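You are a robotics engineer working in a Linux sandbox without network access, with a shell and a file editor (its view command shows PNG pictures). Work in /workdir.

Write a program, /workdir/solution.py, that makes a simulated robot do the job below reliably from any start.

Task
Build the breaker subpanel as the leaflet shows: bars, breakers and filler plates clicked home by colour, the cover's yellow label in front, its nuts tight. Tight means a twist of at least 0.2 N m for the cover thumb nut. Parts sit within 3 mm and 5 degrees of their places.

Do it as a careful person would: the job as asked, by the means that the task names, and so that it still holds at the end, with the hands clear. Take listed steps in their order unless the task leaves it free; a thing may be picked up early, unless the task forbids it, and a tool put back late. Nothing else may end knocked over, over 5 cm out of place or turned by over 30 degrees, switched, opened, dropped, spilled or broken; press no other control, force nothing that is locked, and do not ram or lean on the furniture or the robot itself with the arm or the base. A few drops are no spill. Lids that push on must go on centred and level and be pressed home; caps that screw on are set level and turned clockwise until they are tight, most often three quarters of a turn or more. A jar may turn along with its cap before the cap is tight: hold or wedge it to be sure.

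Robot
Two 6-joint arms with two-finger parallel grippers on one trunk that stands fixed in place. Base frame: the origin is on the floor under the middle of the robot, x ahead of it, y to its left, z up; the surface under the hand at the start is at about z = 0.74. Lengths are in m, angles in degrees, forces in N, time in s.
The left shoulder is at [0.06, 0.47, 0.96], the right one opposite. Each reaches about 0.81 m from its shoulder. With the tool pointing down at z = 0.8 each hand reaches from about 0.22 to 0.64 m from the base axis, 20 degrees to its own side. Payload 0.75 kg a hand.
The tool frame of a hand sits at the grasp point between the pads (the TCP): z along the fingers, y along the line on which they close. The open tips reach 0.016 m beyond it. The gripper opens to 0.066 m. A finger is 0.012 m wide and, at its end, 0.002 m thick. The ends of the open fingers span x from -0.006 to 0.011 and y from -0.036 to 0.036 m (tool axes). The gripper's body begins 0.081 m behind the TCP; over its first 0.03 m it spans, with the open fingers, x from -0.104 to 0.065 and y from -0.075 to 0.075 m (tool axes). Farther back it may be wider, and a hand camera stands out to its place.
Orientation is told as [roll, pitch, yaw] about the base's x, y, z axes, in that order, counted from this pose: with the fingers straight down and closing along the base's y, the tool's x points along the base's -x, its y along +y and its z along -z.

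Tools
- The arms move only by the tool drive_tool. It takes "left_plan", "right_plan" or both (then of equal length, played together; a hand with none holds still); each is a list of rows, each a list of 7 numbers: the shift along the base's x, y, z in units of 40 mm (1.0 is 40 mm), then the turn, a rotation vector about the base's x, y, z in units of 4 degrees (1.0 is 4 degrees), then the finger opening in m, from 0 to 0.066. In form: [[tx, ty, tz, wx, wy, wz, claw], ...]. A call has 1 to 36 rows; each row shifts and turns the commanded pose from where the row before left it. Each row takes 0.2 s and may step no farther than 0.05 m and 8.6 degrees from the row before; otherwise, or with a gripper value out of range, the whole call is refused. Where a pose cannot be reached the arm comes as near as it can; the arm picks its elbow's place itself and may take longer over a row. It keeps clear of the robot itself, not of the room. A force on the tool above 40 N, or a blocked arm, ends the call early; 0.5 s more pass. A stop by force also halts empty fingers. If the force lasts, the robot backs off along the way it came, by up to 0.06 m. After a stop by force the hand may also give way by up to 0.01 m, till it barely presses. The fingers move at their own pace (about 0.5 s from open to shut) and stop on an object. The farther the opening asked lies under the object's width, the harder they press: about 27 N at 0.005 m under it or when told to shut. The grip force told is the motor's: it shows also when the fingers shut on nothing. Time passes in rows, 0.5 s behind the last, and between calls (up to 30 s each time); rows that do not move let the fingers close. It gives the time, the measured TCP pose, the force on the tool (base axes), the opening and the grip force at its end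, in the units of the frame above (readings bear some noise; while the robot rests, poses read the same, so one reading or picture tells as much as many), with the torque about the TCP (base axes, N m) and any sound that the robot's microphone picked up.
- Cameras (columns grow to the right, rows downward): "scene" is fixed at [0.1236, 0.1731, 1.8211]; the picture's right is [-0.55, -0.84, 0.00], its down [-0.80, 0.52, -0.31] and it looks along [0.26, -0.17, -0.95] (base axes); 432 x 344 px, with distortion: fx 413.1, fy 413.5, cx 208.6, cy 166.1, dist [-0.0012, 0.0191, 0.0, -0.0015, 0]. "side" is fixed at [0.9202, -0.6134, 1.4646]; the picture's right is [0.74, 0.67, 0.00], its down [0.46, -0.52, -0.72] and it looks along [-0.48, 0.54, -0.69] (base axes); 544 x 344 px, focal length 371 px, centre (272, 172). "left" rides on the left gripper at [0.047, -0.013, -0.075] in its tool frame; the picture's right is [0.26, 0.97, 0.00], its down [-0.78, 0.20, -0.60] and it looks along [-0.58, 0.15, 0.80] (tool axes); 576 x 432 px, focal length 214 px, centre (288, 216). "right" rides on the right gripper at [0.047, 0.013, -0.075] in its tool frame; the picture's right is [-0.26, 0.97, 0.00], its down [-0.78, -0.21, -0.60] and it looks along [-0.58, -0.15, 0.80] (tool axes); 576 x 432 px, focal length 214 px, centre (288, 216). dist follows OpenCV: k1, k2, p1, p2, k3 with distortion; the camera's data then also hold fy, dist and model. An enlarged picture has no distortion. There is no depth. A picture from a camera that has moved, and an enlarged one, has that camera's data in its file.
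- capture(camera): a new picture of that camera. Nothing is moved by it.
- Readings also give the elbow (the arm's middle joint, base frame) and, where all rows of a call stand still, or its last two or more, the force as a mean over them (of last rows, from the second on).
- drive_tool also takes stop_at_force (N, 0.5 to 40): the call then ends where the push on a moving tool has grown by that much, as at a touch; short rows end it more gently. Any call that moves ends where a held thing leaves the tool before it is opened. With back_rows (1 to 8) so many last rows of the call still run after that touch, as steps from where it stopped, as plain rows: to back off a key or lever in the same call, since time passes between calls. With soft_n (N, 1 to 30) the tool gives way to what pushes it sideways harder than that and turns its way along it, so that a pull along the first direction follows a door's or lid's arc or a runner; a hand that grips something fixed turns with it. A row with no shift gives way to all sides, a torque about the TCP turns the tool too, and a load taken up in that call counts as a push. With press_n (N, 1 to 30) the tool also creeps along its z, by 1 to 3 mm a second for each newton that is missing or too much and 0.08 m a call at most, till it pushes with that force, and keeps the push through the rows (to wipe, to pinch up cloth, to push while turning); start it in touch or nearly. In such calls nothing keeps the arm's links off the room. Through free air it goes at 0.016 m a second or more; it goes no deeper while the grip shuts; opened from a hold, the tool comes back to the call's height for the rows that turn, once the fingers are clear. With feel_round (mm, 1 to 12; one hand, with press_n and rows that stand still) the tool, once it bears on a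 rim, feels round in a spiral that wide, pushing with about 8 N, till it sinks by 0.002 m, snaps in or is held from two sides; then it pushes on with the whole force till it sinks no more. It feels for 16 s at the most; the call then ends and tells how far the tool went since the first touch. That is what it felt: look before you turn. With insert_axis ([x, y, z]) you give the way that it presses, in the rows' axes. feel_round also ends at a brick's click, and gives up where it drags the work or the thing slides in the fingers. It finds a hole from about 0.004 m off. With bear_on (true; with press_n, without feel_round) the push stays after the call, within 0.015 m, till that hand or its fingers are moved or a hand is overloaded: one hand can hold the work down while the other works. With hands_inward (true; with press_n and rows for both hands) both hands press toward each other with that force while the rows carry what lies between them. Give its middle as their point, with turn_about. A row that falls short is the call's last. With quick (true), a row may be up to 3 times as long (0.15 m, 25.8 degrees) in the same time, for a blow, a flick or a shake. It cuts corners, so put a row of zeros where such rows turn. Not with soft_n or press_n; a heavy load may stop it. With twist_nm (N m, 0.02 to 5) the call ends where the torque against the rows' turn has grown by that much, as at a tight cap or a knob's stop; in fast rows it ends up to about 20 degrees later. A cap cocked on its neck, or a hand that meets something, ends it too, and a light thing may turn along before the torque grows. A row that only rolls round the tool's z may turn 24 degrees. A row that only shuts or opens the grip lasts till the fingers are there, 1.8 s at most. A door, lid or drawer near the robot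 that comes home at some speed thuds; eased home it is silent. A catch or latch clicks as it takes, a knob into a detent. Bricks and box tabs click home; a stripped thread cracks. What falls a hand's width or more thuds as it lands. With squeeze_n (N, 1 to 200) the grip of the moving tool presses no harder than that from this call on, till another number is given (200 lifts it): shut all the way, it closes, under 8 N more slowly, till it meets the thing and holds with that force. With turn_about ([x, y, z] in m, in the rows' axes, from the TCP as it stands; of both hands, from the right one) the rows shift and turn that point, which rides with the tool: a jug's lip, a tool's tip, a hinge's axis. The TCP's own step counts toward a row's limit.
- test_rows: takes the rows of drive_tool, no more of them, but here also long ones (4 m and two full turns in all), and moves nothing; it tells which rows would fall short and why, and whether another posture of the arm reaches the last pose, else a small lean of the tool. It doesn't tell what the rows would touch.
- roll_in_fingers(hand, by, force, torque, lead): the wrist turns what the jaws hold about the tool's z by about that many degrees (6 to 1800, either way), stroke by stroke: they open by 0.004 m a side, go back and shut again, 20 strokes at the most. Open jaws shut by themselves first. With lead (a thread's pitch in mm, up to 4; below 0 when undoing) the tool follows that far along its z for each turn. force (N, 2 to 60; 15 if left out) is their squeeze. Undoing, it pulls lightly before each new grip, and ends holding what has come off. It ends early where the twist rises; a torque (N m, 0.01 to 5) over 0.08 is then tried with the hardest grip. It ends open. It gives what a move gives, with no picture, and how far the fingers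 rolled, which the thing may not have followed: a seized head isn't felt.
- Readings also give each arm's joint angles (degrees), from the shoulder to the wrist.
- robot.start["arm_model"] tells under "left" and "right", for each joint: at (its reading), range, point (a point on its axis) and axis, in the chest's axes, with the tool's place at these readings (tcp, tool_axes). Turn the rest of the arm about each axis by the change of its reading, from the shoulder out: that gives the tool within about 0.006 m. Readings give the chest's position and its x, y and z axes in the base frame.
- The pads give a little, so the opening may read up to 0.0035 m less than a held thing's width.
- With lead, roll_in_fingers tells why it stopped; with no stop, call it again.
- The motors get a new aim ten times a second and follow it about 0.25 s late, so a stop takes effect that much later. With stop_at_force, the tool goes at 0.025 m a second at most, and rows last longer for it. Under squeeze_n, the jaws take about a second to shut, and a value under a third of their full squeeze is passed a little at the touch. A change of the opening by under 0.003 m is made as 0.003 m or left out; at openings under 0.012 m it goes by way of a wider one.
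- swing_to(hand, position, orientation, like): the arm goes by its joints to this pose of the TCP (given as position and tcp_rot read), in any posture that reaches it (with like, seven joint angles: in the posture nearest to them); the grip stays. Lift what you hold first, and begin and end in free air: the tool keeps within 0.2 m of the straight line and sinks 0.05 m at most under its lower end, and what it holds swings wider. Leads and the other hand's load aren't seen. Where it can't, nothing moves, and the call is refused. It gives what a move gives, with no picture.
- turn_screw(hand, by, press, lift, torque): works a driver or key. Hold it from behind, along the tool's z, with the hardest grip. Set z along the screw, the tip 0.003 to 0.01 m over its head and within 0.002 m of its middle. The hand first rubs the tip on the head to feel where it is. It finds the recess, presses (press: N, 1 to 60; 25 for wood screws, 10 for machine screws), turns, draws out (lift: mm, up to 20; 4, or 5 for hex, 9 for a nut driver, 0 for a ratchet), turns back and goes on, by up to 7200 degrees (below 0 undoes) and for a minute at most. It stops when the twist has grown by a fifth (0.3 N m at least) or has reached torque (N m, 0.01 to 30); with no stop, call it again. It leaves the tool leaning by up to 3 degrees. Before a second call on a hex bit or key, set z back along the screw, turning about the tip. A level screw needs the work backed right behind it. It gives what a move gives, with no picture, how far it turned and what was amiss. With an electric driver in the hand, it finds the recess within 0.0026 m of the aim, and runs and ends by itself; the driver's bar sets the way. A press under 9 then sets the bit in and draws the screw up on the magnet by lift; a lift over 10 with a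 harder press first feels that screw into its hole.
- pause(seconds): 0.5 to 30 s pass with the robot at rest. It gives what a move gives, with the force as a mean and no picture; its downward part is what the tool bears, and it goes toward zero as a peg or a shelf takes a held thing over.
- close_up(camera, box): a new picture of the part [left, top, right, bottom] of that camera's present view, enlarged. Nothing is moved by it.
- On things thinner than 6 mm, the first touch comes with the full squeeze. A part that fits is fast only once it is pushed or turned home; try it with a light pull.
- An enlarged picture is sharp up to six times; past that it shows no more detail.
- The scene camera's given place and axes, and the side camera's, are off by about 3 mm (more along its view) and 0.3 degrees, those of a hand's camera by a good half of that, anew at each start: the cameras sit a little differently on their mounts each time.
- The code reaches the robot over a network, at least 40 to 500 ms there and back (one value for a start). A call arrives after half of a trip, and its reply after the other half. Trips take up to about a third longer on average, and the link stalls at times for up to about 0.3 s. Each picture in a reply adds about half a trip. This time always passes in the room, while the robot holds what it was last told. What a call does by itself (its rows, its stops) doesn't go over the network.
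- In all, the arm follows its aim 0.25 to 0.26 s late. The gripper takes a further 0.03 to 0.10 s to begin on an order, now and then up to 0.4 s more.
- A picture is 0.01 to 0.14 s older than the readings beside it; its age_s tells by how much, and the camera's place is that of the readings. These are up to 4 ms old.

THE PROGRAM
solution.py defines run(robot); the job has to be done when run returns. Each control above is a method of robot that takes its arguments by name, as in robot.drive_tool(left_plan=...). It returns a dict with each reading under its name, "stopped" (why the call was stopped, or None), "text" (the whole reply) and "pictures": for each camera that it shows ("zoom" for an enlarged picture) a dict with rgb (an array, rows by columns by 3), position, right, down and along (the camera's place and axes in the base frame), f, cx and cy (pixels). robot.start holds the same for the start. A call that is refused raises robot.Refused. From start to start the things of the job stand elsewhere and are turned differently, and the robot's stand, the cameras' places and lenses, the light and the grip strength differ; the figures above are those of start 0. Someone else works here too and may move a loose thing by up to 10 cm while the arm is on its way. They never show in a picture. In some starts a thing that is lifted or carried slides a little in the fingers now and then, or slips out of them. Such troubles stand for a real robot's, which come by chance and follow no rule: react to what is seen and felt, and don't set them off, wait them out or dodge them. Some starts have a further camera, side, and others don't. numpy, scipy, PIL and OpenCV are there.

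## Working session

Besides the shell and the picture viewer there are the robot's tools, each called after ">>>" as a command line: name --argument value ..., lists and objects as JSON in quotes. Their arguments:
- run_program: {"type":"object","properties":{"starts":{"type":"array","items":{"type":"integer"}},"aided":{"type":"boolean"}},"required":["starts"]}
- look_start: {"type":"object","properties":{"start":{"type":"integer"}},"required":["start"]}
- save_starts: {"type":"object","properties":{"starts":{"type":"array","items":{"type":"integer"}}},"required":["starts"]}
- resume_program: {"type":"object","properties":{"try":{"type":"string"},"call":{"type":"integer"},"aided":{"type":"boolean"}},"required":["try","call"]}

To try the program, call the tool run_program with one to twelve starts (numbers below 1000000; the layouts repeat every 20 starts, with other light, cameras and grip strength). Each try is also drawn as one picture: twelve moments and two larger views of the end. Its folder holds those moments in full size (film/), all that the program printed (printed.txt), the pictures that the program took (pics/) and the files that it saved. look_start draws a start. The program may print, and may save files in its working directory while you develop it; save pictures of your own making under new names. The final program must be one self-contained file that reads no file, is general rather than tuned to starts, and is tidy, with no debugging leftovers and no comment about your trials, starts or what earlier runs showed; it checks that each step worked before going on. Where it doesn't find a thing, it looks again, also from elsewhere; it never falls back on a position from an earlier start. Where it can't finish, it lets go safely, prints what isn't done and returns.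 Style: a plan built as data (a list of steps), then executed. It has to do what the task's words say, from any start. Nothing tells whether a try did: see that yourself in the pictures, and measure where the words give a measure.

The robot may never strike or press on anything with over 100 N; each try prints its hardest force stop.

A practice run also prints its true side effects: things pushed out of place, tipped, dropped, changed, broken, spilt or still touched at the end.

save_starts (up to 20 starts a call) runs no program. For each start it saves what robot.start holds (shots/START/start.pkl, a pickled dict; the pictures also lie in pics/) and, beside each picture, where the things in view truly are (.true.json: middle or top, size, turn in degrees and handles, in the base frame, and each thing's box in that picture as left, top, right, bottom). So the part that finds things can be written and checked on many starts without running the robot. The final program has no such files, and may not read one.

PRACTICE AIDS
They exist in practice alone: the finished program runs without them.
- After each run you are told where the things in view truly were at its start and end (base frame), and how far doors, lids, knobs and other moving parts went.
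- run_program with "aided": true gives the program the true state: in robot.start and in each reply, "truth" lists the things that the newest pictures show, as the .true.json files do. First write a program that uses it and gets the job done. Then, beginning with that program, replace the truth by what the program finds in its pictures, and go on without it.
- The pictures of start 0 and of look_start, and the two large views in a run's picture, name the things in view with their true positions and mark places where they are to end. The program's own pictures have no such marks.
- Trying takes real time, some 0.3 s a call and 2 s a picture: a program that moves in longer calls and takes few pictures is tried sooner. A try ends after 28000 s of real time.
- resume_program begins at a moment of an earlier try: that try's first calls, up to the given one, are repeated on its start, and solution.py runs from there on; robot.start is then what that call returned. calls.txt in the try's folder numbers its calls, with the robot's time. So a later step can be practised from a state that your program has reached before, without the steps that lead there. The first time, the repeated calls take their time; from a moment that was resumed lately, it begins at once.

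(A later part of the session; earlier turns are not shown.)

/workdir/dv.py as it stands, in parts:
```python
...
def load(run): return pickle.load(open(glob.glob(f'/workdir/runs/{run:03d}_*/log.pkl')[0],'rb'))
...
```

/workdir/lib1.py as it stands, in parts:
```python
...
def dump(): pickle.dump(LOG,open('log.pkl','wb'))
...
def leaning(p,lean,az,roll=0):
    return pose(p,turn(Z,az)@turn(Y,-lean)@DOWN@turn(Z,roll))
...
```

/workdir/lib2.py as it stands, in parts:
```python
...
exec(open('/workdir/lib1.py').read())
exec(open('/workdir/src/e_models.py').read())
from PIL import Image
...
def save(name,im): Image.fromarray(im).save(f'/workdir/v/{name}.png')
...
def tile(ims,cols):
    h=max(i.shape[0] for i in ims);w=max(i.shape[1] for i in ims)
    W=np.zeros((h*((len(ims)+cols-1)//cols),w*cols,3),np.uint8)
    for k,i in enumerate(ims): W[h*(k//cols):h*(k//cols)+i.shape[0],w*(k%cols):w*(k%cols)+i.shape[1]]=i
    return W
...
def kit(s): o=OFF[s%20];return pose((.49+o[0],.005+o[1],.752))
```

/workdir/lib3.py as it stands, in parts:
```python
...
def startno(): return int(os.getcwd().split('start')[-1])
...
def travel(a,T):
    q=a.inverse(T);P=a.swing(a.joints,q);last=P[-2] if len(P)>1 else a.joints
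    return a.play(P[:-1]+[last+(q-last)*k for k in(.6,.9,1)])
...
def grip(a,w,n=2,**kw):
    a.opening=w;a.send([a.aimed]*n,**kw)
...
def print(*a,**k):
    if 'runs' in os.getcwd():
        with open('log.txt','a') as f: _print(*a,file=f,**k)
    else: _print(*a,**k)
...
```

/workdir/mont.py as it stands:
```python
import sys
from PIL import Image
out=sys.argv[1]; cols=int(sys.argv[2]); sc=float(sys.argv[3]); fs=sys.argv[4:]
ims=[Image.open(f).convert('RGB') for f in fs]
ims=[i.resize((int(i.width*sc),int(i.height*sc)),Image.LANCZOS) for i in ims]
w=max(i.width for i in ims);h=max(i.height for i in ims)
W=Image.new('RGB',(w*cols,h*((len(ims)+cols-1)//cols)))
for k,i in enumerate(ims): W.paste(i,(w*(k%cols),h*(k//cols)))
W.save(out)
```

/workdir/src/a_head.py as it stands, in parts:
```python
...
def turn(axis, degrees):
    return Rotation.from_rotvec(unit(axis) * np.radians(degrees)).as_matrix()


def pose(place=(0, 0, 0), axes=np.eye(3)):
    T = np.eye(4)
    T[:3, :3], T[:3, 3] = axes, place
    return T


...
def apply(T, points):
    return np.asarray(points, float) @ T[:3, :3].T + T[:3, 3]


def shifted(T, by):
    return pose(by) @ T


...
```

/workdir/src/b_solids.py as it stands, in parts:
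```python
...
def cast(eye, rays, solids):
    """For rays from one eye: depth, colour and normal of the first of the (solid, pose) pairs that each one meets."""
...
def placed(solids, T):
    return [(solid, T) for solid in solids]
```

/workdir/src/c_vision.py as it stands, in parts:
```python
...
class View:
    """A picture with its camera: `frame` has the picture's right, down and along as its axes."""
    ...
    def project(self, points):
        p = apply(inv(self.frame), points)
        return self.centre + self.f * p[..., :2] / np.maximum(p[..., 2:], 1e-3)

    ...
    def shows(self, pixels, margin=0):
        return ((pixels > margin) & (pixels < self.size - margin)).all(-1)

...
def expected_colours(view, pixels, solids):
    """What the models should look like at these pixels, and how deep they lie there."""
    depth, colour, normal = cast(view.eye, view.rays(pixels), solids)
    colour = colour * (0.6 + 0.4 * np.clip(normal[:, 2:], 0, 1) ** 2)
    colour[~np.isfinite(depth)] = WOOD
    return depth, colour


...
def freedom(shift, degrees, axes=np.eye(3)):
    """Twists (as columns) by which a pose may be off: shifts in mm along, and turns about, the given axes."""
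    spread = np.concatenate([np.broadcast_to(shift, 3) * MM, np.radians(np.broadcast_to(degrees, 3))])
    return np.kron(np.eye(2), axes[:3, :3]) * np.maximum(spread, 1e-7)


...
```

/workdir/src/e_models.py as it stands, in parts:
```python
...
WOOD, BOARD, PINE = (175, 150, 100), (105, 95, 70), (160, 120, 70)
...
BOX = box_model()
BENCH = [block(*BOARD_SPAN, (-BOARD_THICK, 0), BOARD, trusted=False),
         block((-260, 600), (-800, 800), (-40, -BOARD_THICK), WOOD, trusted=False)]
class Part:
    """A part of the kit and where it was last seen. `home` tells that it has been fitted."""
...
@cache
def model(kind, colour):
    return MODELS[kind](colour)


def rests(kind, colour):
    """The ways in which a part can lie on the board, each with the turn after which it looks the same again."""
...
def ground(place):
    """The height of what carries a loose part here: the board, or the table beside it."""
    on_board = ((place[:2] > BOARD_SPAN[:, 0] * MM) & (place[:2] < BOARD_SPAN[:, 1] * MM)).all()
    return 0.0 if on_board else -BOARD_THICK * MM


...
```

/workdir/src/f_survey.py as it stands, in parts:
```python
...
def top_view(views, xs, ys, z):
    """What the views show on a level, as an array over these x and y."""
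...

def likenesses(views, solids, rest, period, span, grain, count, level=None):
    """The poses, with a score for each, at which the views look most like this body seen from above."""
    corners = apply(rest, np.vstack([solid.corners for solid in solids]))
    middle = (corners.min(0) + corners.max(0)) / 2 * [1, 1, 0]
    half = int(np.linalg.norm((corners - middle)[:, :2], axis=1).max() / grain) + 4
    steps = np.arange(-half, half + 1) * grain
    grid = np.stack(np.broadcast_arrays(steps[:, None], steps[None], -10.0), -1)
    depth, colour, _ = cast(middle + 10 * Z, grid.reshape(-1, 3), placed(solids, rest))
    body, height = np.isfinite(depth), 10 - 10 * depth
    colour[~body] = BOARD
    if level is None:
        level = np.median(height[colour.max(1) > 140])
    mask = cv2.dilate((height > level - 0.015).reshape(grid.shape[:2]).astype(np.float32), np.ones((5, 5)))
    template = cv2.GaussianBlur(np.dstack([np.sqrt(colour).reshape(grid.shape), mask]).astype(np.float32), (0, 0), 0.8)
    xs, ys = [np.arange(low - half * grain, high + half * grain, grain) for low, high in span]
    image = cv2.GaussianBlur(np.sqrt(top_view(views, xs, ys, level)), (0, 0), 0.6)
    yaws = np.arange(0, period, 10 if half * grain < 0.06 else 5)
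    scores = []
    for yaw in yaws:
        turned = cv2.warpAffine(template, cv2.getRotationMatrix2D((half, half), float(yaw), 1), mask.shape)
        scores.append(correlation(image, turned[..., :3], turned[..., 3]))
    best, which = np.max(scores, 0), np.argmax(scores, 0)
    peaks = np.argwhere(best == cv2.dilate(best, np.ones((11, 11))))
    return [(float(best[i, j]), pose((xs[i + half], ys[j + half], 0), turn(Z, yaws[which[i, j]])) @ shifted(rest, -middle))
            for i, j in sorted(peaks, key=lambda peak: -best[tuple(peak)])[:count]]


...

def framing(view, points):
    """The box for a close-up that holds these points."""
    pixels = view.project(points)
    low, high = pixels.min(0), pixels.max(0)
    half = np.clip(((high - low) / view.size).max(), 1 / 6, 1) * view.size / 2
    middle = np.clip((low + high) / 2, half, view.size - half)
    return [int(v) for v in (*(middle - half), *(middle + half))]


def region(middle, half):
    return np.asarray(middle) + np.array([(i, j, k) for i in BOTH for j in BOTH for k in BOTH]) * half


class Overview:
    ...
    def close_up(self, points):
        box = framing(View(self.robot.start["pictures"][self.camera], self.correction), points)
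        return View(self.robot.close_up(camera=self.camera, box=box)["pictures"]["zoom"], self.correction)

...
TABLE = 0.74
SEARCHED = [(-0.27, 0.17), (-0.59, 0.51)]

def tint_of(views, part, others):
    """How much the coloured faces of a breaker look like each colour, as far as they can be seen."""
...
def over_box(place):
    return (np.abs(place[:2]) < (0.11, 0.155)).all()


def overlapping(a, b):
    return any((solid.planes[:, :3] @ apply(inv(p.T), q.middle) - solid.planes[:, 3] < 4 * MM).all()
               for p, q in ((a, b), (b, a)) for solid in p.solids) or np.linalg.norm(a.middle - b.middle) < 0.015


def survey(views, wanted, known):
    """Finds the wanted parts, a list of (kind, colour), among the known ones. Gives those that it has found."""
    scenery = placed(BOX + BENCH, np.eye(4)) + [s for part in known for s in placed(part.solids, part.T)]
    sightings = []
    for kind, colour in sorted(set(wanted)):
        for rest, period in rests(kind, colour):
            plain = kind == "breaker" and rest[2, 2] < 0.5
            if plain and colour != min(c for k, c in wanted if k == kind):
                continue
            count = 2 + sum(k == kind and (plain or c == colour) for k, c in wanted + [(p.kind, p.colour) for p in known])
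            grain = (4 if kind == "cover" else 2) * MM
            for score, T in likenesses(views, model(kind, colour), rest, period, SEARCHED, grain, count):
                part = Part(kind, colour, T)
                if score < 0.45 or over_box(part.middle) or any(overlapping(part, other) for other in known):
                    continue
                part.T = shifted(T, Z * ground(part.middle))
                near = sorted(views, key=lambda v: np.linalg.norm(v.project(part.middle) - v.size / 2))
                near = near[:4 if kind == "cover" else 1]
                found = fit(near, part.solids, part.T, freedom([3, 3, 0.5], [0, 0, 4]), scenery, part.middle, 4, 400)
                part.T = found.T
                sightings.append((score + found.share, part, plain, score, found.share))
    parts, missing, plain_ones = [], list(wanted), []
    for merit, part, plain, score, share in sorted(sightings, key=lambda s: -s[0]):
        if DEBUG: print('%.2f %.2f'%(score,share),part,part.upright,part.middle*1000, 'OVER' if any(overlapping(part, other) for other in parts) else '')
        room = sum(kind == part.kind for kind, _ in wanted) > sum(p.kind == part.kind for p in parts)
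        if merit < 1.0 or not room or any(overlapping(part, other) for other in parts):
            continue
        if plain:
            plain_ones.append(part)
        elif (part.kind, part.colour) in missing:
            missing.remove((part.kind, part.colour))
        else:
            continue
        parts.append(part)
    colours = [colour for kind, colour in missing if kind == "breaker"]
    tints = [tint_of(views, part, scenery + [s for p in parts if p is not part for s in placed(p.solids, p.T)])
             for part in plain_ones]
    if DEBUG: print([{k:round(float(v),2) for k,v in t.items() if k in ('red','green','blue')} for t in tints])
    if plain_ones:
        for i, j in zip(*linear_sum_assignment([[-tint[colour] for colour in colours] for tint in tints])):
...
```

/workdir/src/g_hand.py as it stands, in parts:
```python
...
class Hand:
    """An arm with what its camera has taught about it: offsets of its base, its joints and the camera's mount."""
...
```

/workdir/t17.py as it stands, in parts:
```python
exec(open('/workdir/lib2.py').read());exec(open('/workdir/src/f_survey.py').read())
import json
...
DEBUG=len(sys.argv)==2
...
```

View /workdir/v/m.png

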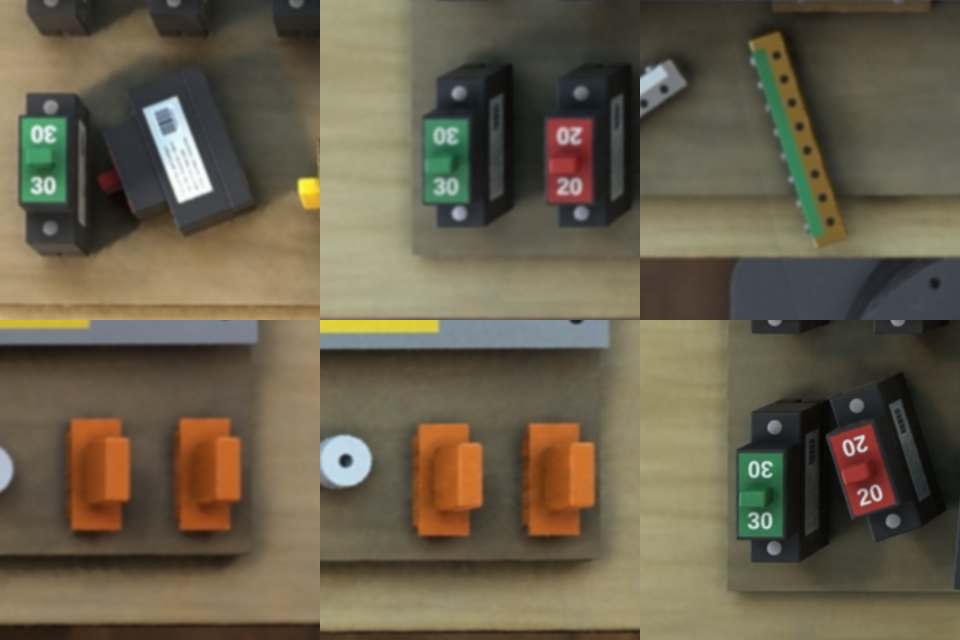

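```bash
cd /workdir && python3 - <<'EOF'
s=open('src/f_survey.py').read()
a=s.index('def likenesses');b=s.index('def framing')
s=s[:a]+'''def features(colours):
    """Two channels of hue, in which board, table and shadows are nearly alike, and one of brightness."""
    r, g, b = np.moveaxis(np.log(np.asarray(colours, np.float32) + 15), -1, 0)
    return np.stack([r - g, b - (r + g) / 2, 0.5 * np.maximum(np.maximum(r, g), b)], -1)


def correlation(image, template, mask):
    """Normalised correlation, with a mask for each channel. Flat stretches of the image score low."""
    def sums(values, kernel):
        return cv2.matchTemplate(np.ascontiguousarray(values), np.ascontiguousarray(kernel), cv2.TM_CCORR)
    area = mask.sum((0, 1))
    template = template - (template * mask).sum((0, 1)) / area
    own_spread = (template ** 2 * mask).sum()
    spread = sums(image ** 2, mask) - sum(sums(image[..., c], mask[..., c]) ** 2 / area[c] for c in range(3))
    return sums(image, template * mask) / np.sqrt(own_spread * (np.maximum(spread, 0) + 0.1 * own_spread))


def masks(body, ring):
    """Hue counts on a body and round it, brightness on the body alone."""
    body = body.astype(np.float32)
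    wider = cv2.dilate(body, np.ones((2 * ring + 1,) * 2))
    return np.dstack([wider, wider, body])


def likenesses(views, solids, rest, period, span, grain, count, level=None):
    """The poses, with a score for each, at which the views look most like this body seen from above."""
    corners = apply(rest, np.vstack([solid.corners for solid in solids]))
    middle = (corners.min(0) + corners.max(0)) / 2 * [1, 1, 0]
    half = int(np.linalg.norm((corners - middle)[:, :2], axis=1).max() / grain) + 4
    steps = np.arange(-half, half + 1) * grain
    grid = np.stack(np.broadcast_arrays(steps[:, None], steps[None], -10.0), -1)
    depth, colour, _ = cast(middle + 10 * Z, grid.reshape(-1, 3), placed(solids, rest))
    height = 10 - 10 * depth
    colour[~np.isfinite(depth)] = BOARD
    if level is None:
        level = np.median(height[colour.max(1) > 140])
    layers = [cv2.GaussianBlur(features(colour).reshape(grid.shape), (0, 0), 0.8),
              masks((height > level - 0.02).reshape(grid.shape[:2]), 2)]
    xs, ys = [np.arange(low - half * grain, high + half * grain, grain) for low, high in span]
    image = cv2.GaussianBlur(features(top_view(views, xs, ys, level)), (0, 0), 0.6)
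    yaws = np.arange(0, period, 10 if half * grain < 0.06 else 6)
    scores = [correlation(image, *[cv2.warpAffine(layer, cv2.getRotationMatrix2D((half, half), float(yaw), 1),
                                                  grid.shape[:2]) for layer in layers]) for yaw in yaws]
    best, which = np.max(scores, 0), np.argmax(scores, 0)
    peaks = np.argwhere(best == cv2.dilate(best, np.ones((9, 9))))
    return [(best[i, j], pose((xs[i + half], ys[j + half], 0), turn(Z, yaws[which[i, j]])) @ shifted(rest, -middle))
            for i, j in sorted(peaks, key=lambda peak: -best[tuple(peak)])[:count]]


def resemblance(view, part, others):
    """How well the picture agrees with the part at its pose (up to 1), leaving out what others hide."""
    pixels = view.project(apply(part.T, part.corners))
    low, high = pixels.min(0), pixels.max(0)
    step = (high - low).max() / 50
    grid = np.stack(np.meshgrid(*[np.arange(a - 5 * step, b + 5 * step, step) for a, b in zip(low, high)]), -1)
    depth, colour = expected_colours(view, grid.reshape(-1, 2), placed(part.solids, part.T))
    behind, backdrop = expected_colours(view, grid.reshape(-1, 2), others)
    body = depth < behind
    colour[~body] = backdrop[~body]
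    mask = masks(body.reshape(grid.shape[:2]), 4) * view.shows(grid)[..., None]
    if mask[..., 2].sum() < 20:
        return 0.0
    expected, seen = [cv2.GaussianBlur(features(c).reshape(mask.shape), (0, 0), 0.8) for c in (colour, view.colours(grid))]
    return float(correlation(seen, expected, mask)[0, 0])


'''+s[b:]
a=s.index('def survey')
s=s[:a]+'''def survey(views, wanted, known):
    """Finds the wanted parts, a list of (kind, colour), among the known ones. Gives those that it has found."""
    scenery = placed(BOX + BENCH, np.eye(4)) + solids_of(known)
    sightings = []
    for kind, colour in sorted(set(wanted)):
        count = 3 + [*wanted, *[(part.kind, part.colour) for part in known]].count((kind, colour))
        for rest, period in rests(kind, colour):
            grain = (4 if kind == "cover" else 2) * MM
            for score, T in likenesses(views, model(kind, colour), rest, period, SEARCHED, grain, count):
                part = Part(kind, colour, T)
                if score < 0.4 or over_box(part.middle) or any(overlapping(part, other) for other in known):
                    continue
                part.T = shifted(T, Z * ground(part.middle))
                near = sorted(views, key=lambda v: np.linalg.norm(v.project(part.middle) - v.size / 2))
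                found = fit(near[:4 if kind == "cover" else 1], part.solids, part.T, freedom([3, 3, 0.5], [0, 0, 4]),
                            scenery, part.middle, 4, 400)
                part.T = found.T
                sightings.append((resemblance(near[0], part, scenery) + found.share / 2, part, score, found.share))
    parts = []
    for merit, part, score, share in sorted(sightings, key=lambda sighting: -sighting[0]):
        room = sum(kind == part.kind for kind, _ in wanted) > sum(other.kind == part.kind for other in parts)
        if DEBUG: print('%.2f: %.2f %.2f %.2f'%(merit,score,merit-share/2,share),part,part.upright,part.middle*1000, 'OVER' if any(overlapping(part, other) for other in parts) else '' if room else 'FULL')
        if merit > 0.8 and room and not any(overlapping(part, other) for other in parts):
            parts.append(part)
    for kind in ("bar", "breaker"):
        alike, colours = [part for part in parts if part.kind == kind], [c for k, c in wanted if k == kind]
        if alike:
            tints = [tint_of(views, part, scenery + solids_of(p for p in parts if p is not part)) for part in alike]
            for i, j in zip(*linear_sum_assignment([[-tint[colour] for colour in colours] for tint in tints])):
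                alike[i].colour = colours[j]
    return parts
'''
s=s.replace('for kind in ("bar", "breaker"):\n        alike, colours = [part for part in parts if part.kind == kind], [c for k, c in wanted if k == kind]\n        if alike:\n            tints = [tint_of(views, part, scenery + solids_of(p for p in parts if p is not part)) for part in alike]\n            for i, j in zip(*linear_sum_assignment([[-tint[colour] for colour in colours] for tint in tints])):\n                alike[i].colour = colours[j]',
'''breakers, colours = [part for part in parts if part.kind == "breaker"], [c for k, c in wanted if k == "breaker"]
    if breakers:
        tints = [tint_of(views, part, scenery + solids_of(p for p in parts if p is not part)) for part in breakers]
        for i, j in zip(*linear_sum_assignment([[-tint[colour] for colour in colours] for tint in tints])):
            breakers[i].colour = colours[j]''')
open('src/f_survey.py','w').write(s)
s=open('src/e_models.py').read()
s=s.replace('@cache\ndef model','def solids_of(parts):\n    return [pair for part in parts for pair in placed(part.solids, part.T)]\n\n\n@cache\ndef model')
open('src/e_models.py','w').write(s)
EOF
cat > t17.sh <<'EOF'
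f(){ for s in $@; do python3 t17.py $s > v/o$s.txt 2>&1; done; }
f 0 1 2 4 5 & f 6 7 9 10 18; wait
for s in 0 1 2 4 5 6 7 9 10 18; do grep -E "BAD|found|Error" v/o$s.txt; grep -E '^[0-9]\.[0-9]+:' v/o$s.txt | grep -v OVER | sed -n 19,21p; done
EOF
bash t17.sh
```

```text
  found 20 err med 0.3 max 1.4 23.2s
1.12: 0.79 0.84 0.56 green bar False [-163.93  -26.47    6.  ] 
1.06: 0.82 0.78 0.55 red breaker False [-145.14  313.44   12.3 ] 
0.78: 0.59 0.53 0.49 white bar True [-245.21  128.     -3.75] FULL
  found 20 err med 0.4 max 1.2 22.8s
1.22: 0.74 0.83 0.77 white bar False [-152.51   95.25    6.01] 
1.21: 0.86 0.87 0.68 red breaker False [-161.01  302.22   12.29] 
0.59: 0.57 0.46 0.27 white bar True [-244.4   141.95   -3.75] FULL
  found 20 err med 0.3 max 0.9 23.5s
1.20: 0.79 0.91 0.59 orange filler True [-174.93 -392.19   13.75] 
1.09: 0.85 0.85 0.48 green breaker False [ 51.68 232.17  12.32] 
0.61: 0.54 0.46 0.30 white bar True [  94.   -415.97    8.22] FULL
  found 20 err med 0.2 max 1.0 23.5s
1.12: 0.88 0.86 0.53 yellow main False [-142.34  243.52   25.42] 
1.07: 0.82 0.77 0.60 green breaker False [ 52.08 239.05  12.3 ] 
0.74: 0.59 0.47 0.52 white bar True [-244.65  136.04   -3.75] FULL
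  found 20 err med 0.4 max 1.4 23.3s
1.13: 0.85 0.75 0.74 green breaker False [-171.66  372.65   12.28] 
1.08: 0.75 0.75 0.67 white bar False [-185.91   98.44    6.  ] 
0.52: 0.62 0.37 0.30 white bar True [ -77.81 -324.1     8.28] FULL
  found 20 err med 0.3 max 0.7 21.6s
1.14: 0.74 0.74 0.82 green breaker True [ 69.77 245.1   34.11] 
1.05: 0.72 0.72 0.66 blue breaker False [ 65.72 376.29  12.33] 
0.63: 0.52 0.43 0.42 silver nut True [-37.95 324.41   7.05] FULL
  found 20 err med 0.2 max 1.2 22.6s
1.17: 0.76 0.83 0.68 white bar False [-180.13  132.76    6.01] 
1.15: 0.89 0.87 0.57 green bar False [-184.19   26.98    6.  ] 
0.67: 0.49 0.51 0.33 red breaker False [ 69.   205.62  12.31] FULL
  found 20 err med 0.5 max 1.1 23.5s
1.17: 0.86 0.87 0.59 yellow main False [-133.05  218.06   25.39] 
1.12: 0.82 0.79 0.66 red breaker False [-47.8  374.93  12.32] 
0.62: 0.61 0.46 0.31 white bar True [-243.8   133.96   -3.75] FULL
  found 20 err med 0.4 max 1.1 24.4s
1.15: 0.84 0.86 0.58 yellow main False [-143.62  233.66   25.38] 
1.13: 0.73 0.79 0.68 blue breaker False [ 48.2  361.04  12.28] 
0.64: 0.50 0.57 0.14 yellow main True [127.04 102.7   22.13] FULL
  found 20 err med 0.4 max 1.8 25.0s
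1.06: 0.70 0.79 0.55 white bar False [-166.53  127.31    6.01] 
1.00: 0.75 0.69 0.63 red breaker False [ 78.5  352.55  12.29] 
0.92: 0.64 0.75 0.34 white bar True [-255.06   92.47   -3.71] FULL
```

```bash
cd /workdir && sed -i 's/SEARCHED = \[(-0.27, 0.17)/SEARCHED = [(-0.235, 0.17)/; s/merit > 0.8 and/merit > 0.85 and/' src/f_survey.py && cat > solution.py <<'EOF'
exec(open('/workdir/lib3.py').read());exec(open('/workdir/src/f_survey.py').read())
def run(robot):
    try: go(robot)
    finally: dump()
def go(robot):
    s=startno();K=kit(s)
    b=Hand(robot,'right',np.eye(4));travel(b,leaning(b.chain.shoulder+turn(Z,-55)@X*.24+Z*.06,0,-55))
    a=Hand(robot,'left',np.eye(4));sv=View(robot.start['pictures']['scene'])
    for roll,w in((0,66),(0,14),(90,14)):
        a.opening=w;travel(a,leaning((.5,-.02,1.05),90,-70,roll));grip(a,w,3)
        p=robot.close_up(camera='scene',box=framing(sv,apply(a.tool,region((0,0,-.09),(.1,.1,.1)))))['pictures']['zoom'];LOG.append((a.tool,p))
EOF
```

```text
(no output)
```

>>> run_program --starts '[3]'

```text
start 3: the program ran to its end; ended at 31 s after 11 calls; force stops 0; side effects: none; picture: runs/018_start3/film.png
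truly, at the start (base frame, m): panel cover middle [0.535, -0.315, 0.773], turned -90.0 degrees; twenty amp breaker middle [0.498, 0.25, 0.786], turned -90.0 degrees; twenty amp breaker middle [0.61, 0.31, 0.786], turned -90.0 degrees; thirty amp breaker middle [0.386, 0.37, 0.786], turned -90.0 degrees; fifteen amp breaker middle [0.61, 0.19, 0.786], turned -90.0 degrees; fifteen amp breaker middle [0.61, 0.37, 0.786], turned -90.0 degrees; twenty amp breaker middle [0.386, 0.31, 0.786], turned -90.0 degrees; fifteen amp breaker middle [0.498, 0.31, 0.786], turned -90.0 degrees; thirty amp breaker middle [0.61, 0.25, 0.786], turned -90.0 degrees; twenty amp breaker middle [0.498, 0.37, 0.786], turned -90.0 degrees; fifteen amp breaker middle [0.498, 0.19, 0.786], turned -90.0 degrees; main breaker middle [0.386, 0.232, 0.786], turned -90.0 degrees; neutral bar middle [0.37, 0.105, 0.76], turned 0.0 degrees; ground bar middle [0.37, -0.04, 0.76], turned 0.0 degrees; cover thumb nut middle [0.367, -0.155, 0.759], turned -90.0 degrees; cover thumb nut middle [0.367, -0.213, 0.759], turned -90.0 degrees
truly, at the end (base frame, m): panel cover middle [0.535, -0.315, 0.773], turned -90.0 degrees; twenty amp breaker middle [0.498, 0.25, 0.786], turned -90.0 degrees; twenty amp breaker middle [0.61, 0.31, 0.786], turned -90.0 degrees; thirty amp breaker middle [0.386, 0.37, 0.786], turned -90.0 degrees; fifteen amp breaker middle [0.61, 0.19, 0.786], turned -90.0 degrees; fifteen amp breaker middle [0.61, 0.37, 0.786], turned -90.0 degrees; twenty amp breaker middle [0.386, 0.31, 0.786], turned -90.0 degrees; fifteen amp breaker middle [0.498, 0.31, 0.786], turned -90.0 degrees; thirty amp breaker middle [0.61, 0.25, 0.786], turned -90.0 degrees; twenty amp breaker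 middle [0.498, 0.37, 0.786], turned -90.0 degrees; fifteen amp breaker middle [0.498, 0.19, 0.786], turned -90.0 degrees; main breaker middle [0.386, 0.232, 0.786], turned -90.0 degrees; neutral bar middle [0.37, 0.105, 0.76], turned 0.0 degrees; ground bar middle [0.37, -0.04, 0.76], turned 0.0 degrees; cover thumb nut middle [0.367, -0.155, 0.759], turned -90.0 degrees; cover thumb nut middle [0.367, -0.213, 0.759], turned -90.0 degrees
```

```bash
cd /workdir && cat > t19.py <<'EOF'
exec(open('/workdir/lib2.py').read())
L=pickle.load(open(sorted(glob.glob('runs/018*/log.pkl'))[-1],'rb'));ims=[]
for k,(T,p) in enumerate(L):
    v=View(p);a=np.arange(-130,130,.5)*MM;z=np.arange(40,-220,-.5)*MM
    P=np.stack(np.broadcast_arrays(*((0*a[None],a[None],z[:,None]) if k<2 else (a[None],0*a[None],z[:,None]))),-1)
    im=(255*(v.colours(v.project(apply(T,P)))/255)**.55).astype('u1').copy()
    for i in range(20,520,40): im[::4,i]=(255,0,0) if i==260 else (0,255,255)
    for i in range(0,520,40): im[i,::4]=(255,0,0) if i==80 else (0,255,255)
    ims.append(im)
save('m',tile(ims,3))
v=View(pickle.load(open('runs/017_start6/log.pkl','rb'))[0][1])
xs=np.arange(.4,-.2,-.002);ys=np.arange(.8,-.8,-.002);P=np.stack(np.broadcast_arrays(xs[:,None],ys[None],.83),-1)
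im=(255*(v.colours(v.project(P))/255)**.55).astype('u1');im[::25,::4]=(0,255,255);save('m2',im)
EOF
python3 t19.py; python3 mont.py v/m3.png 1 1 v/m.png v/m2.png
```

```text
(no output)
```

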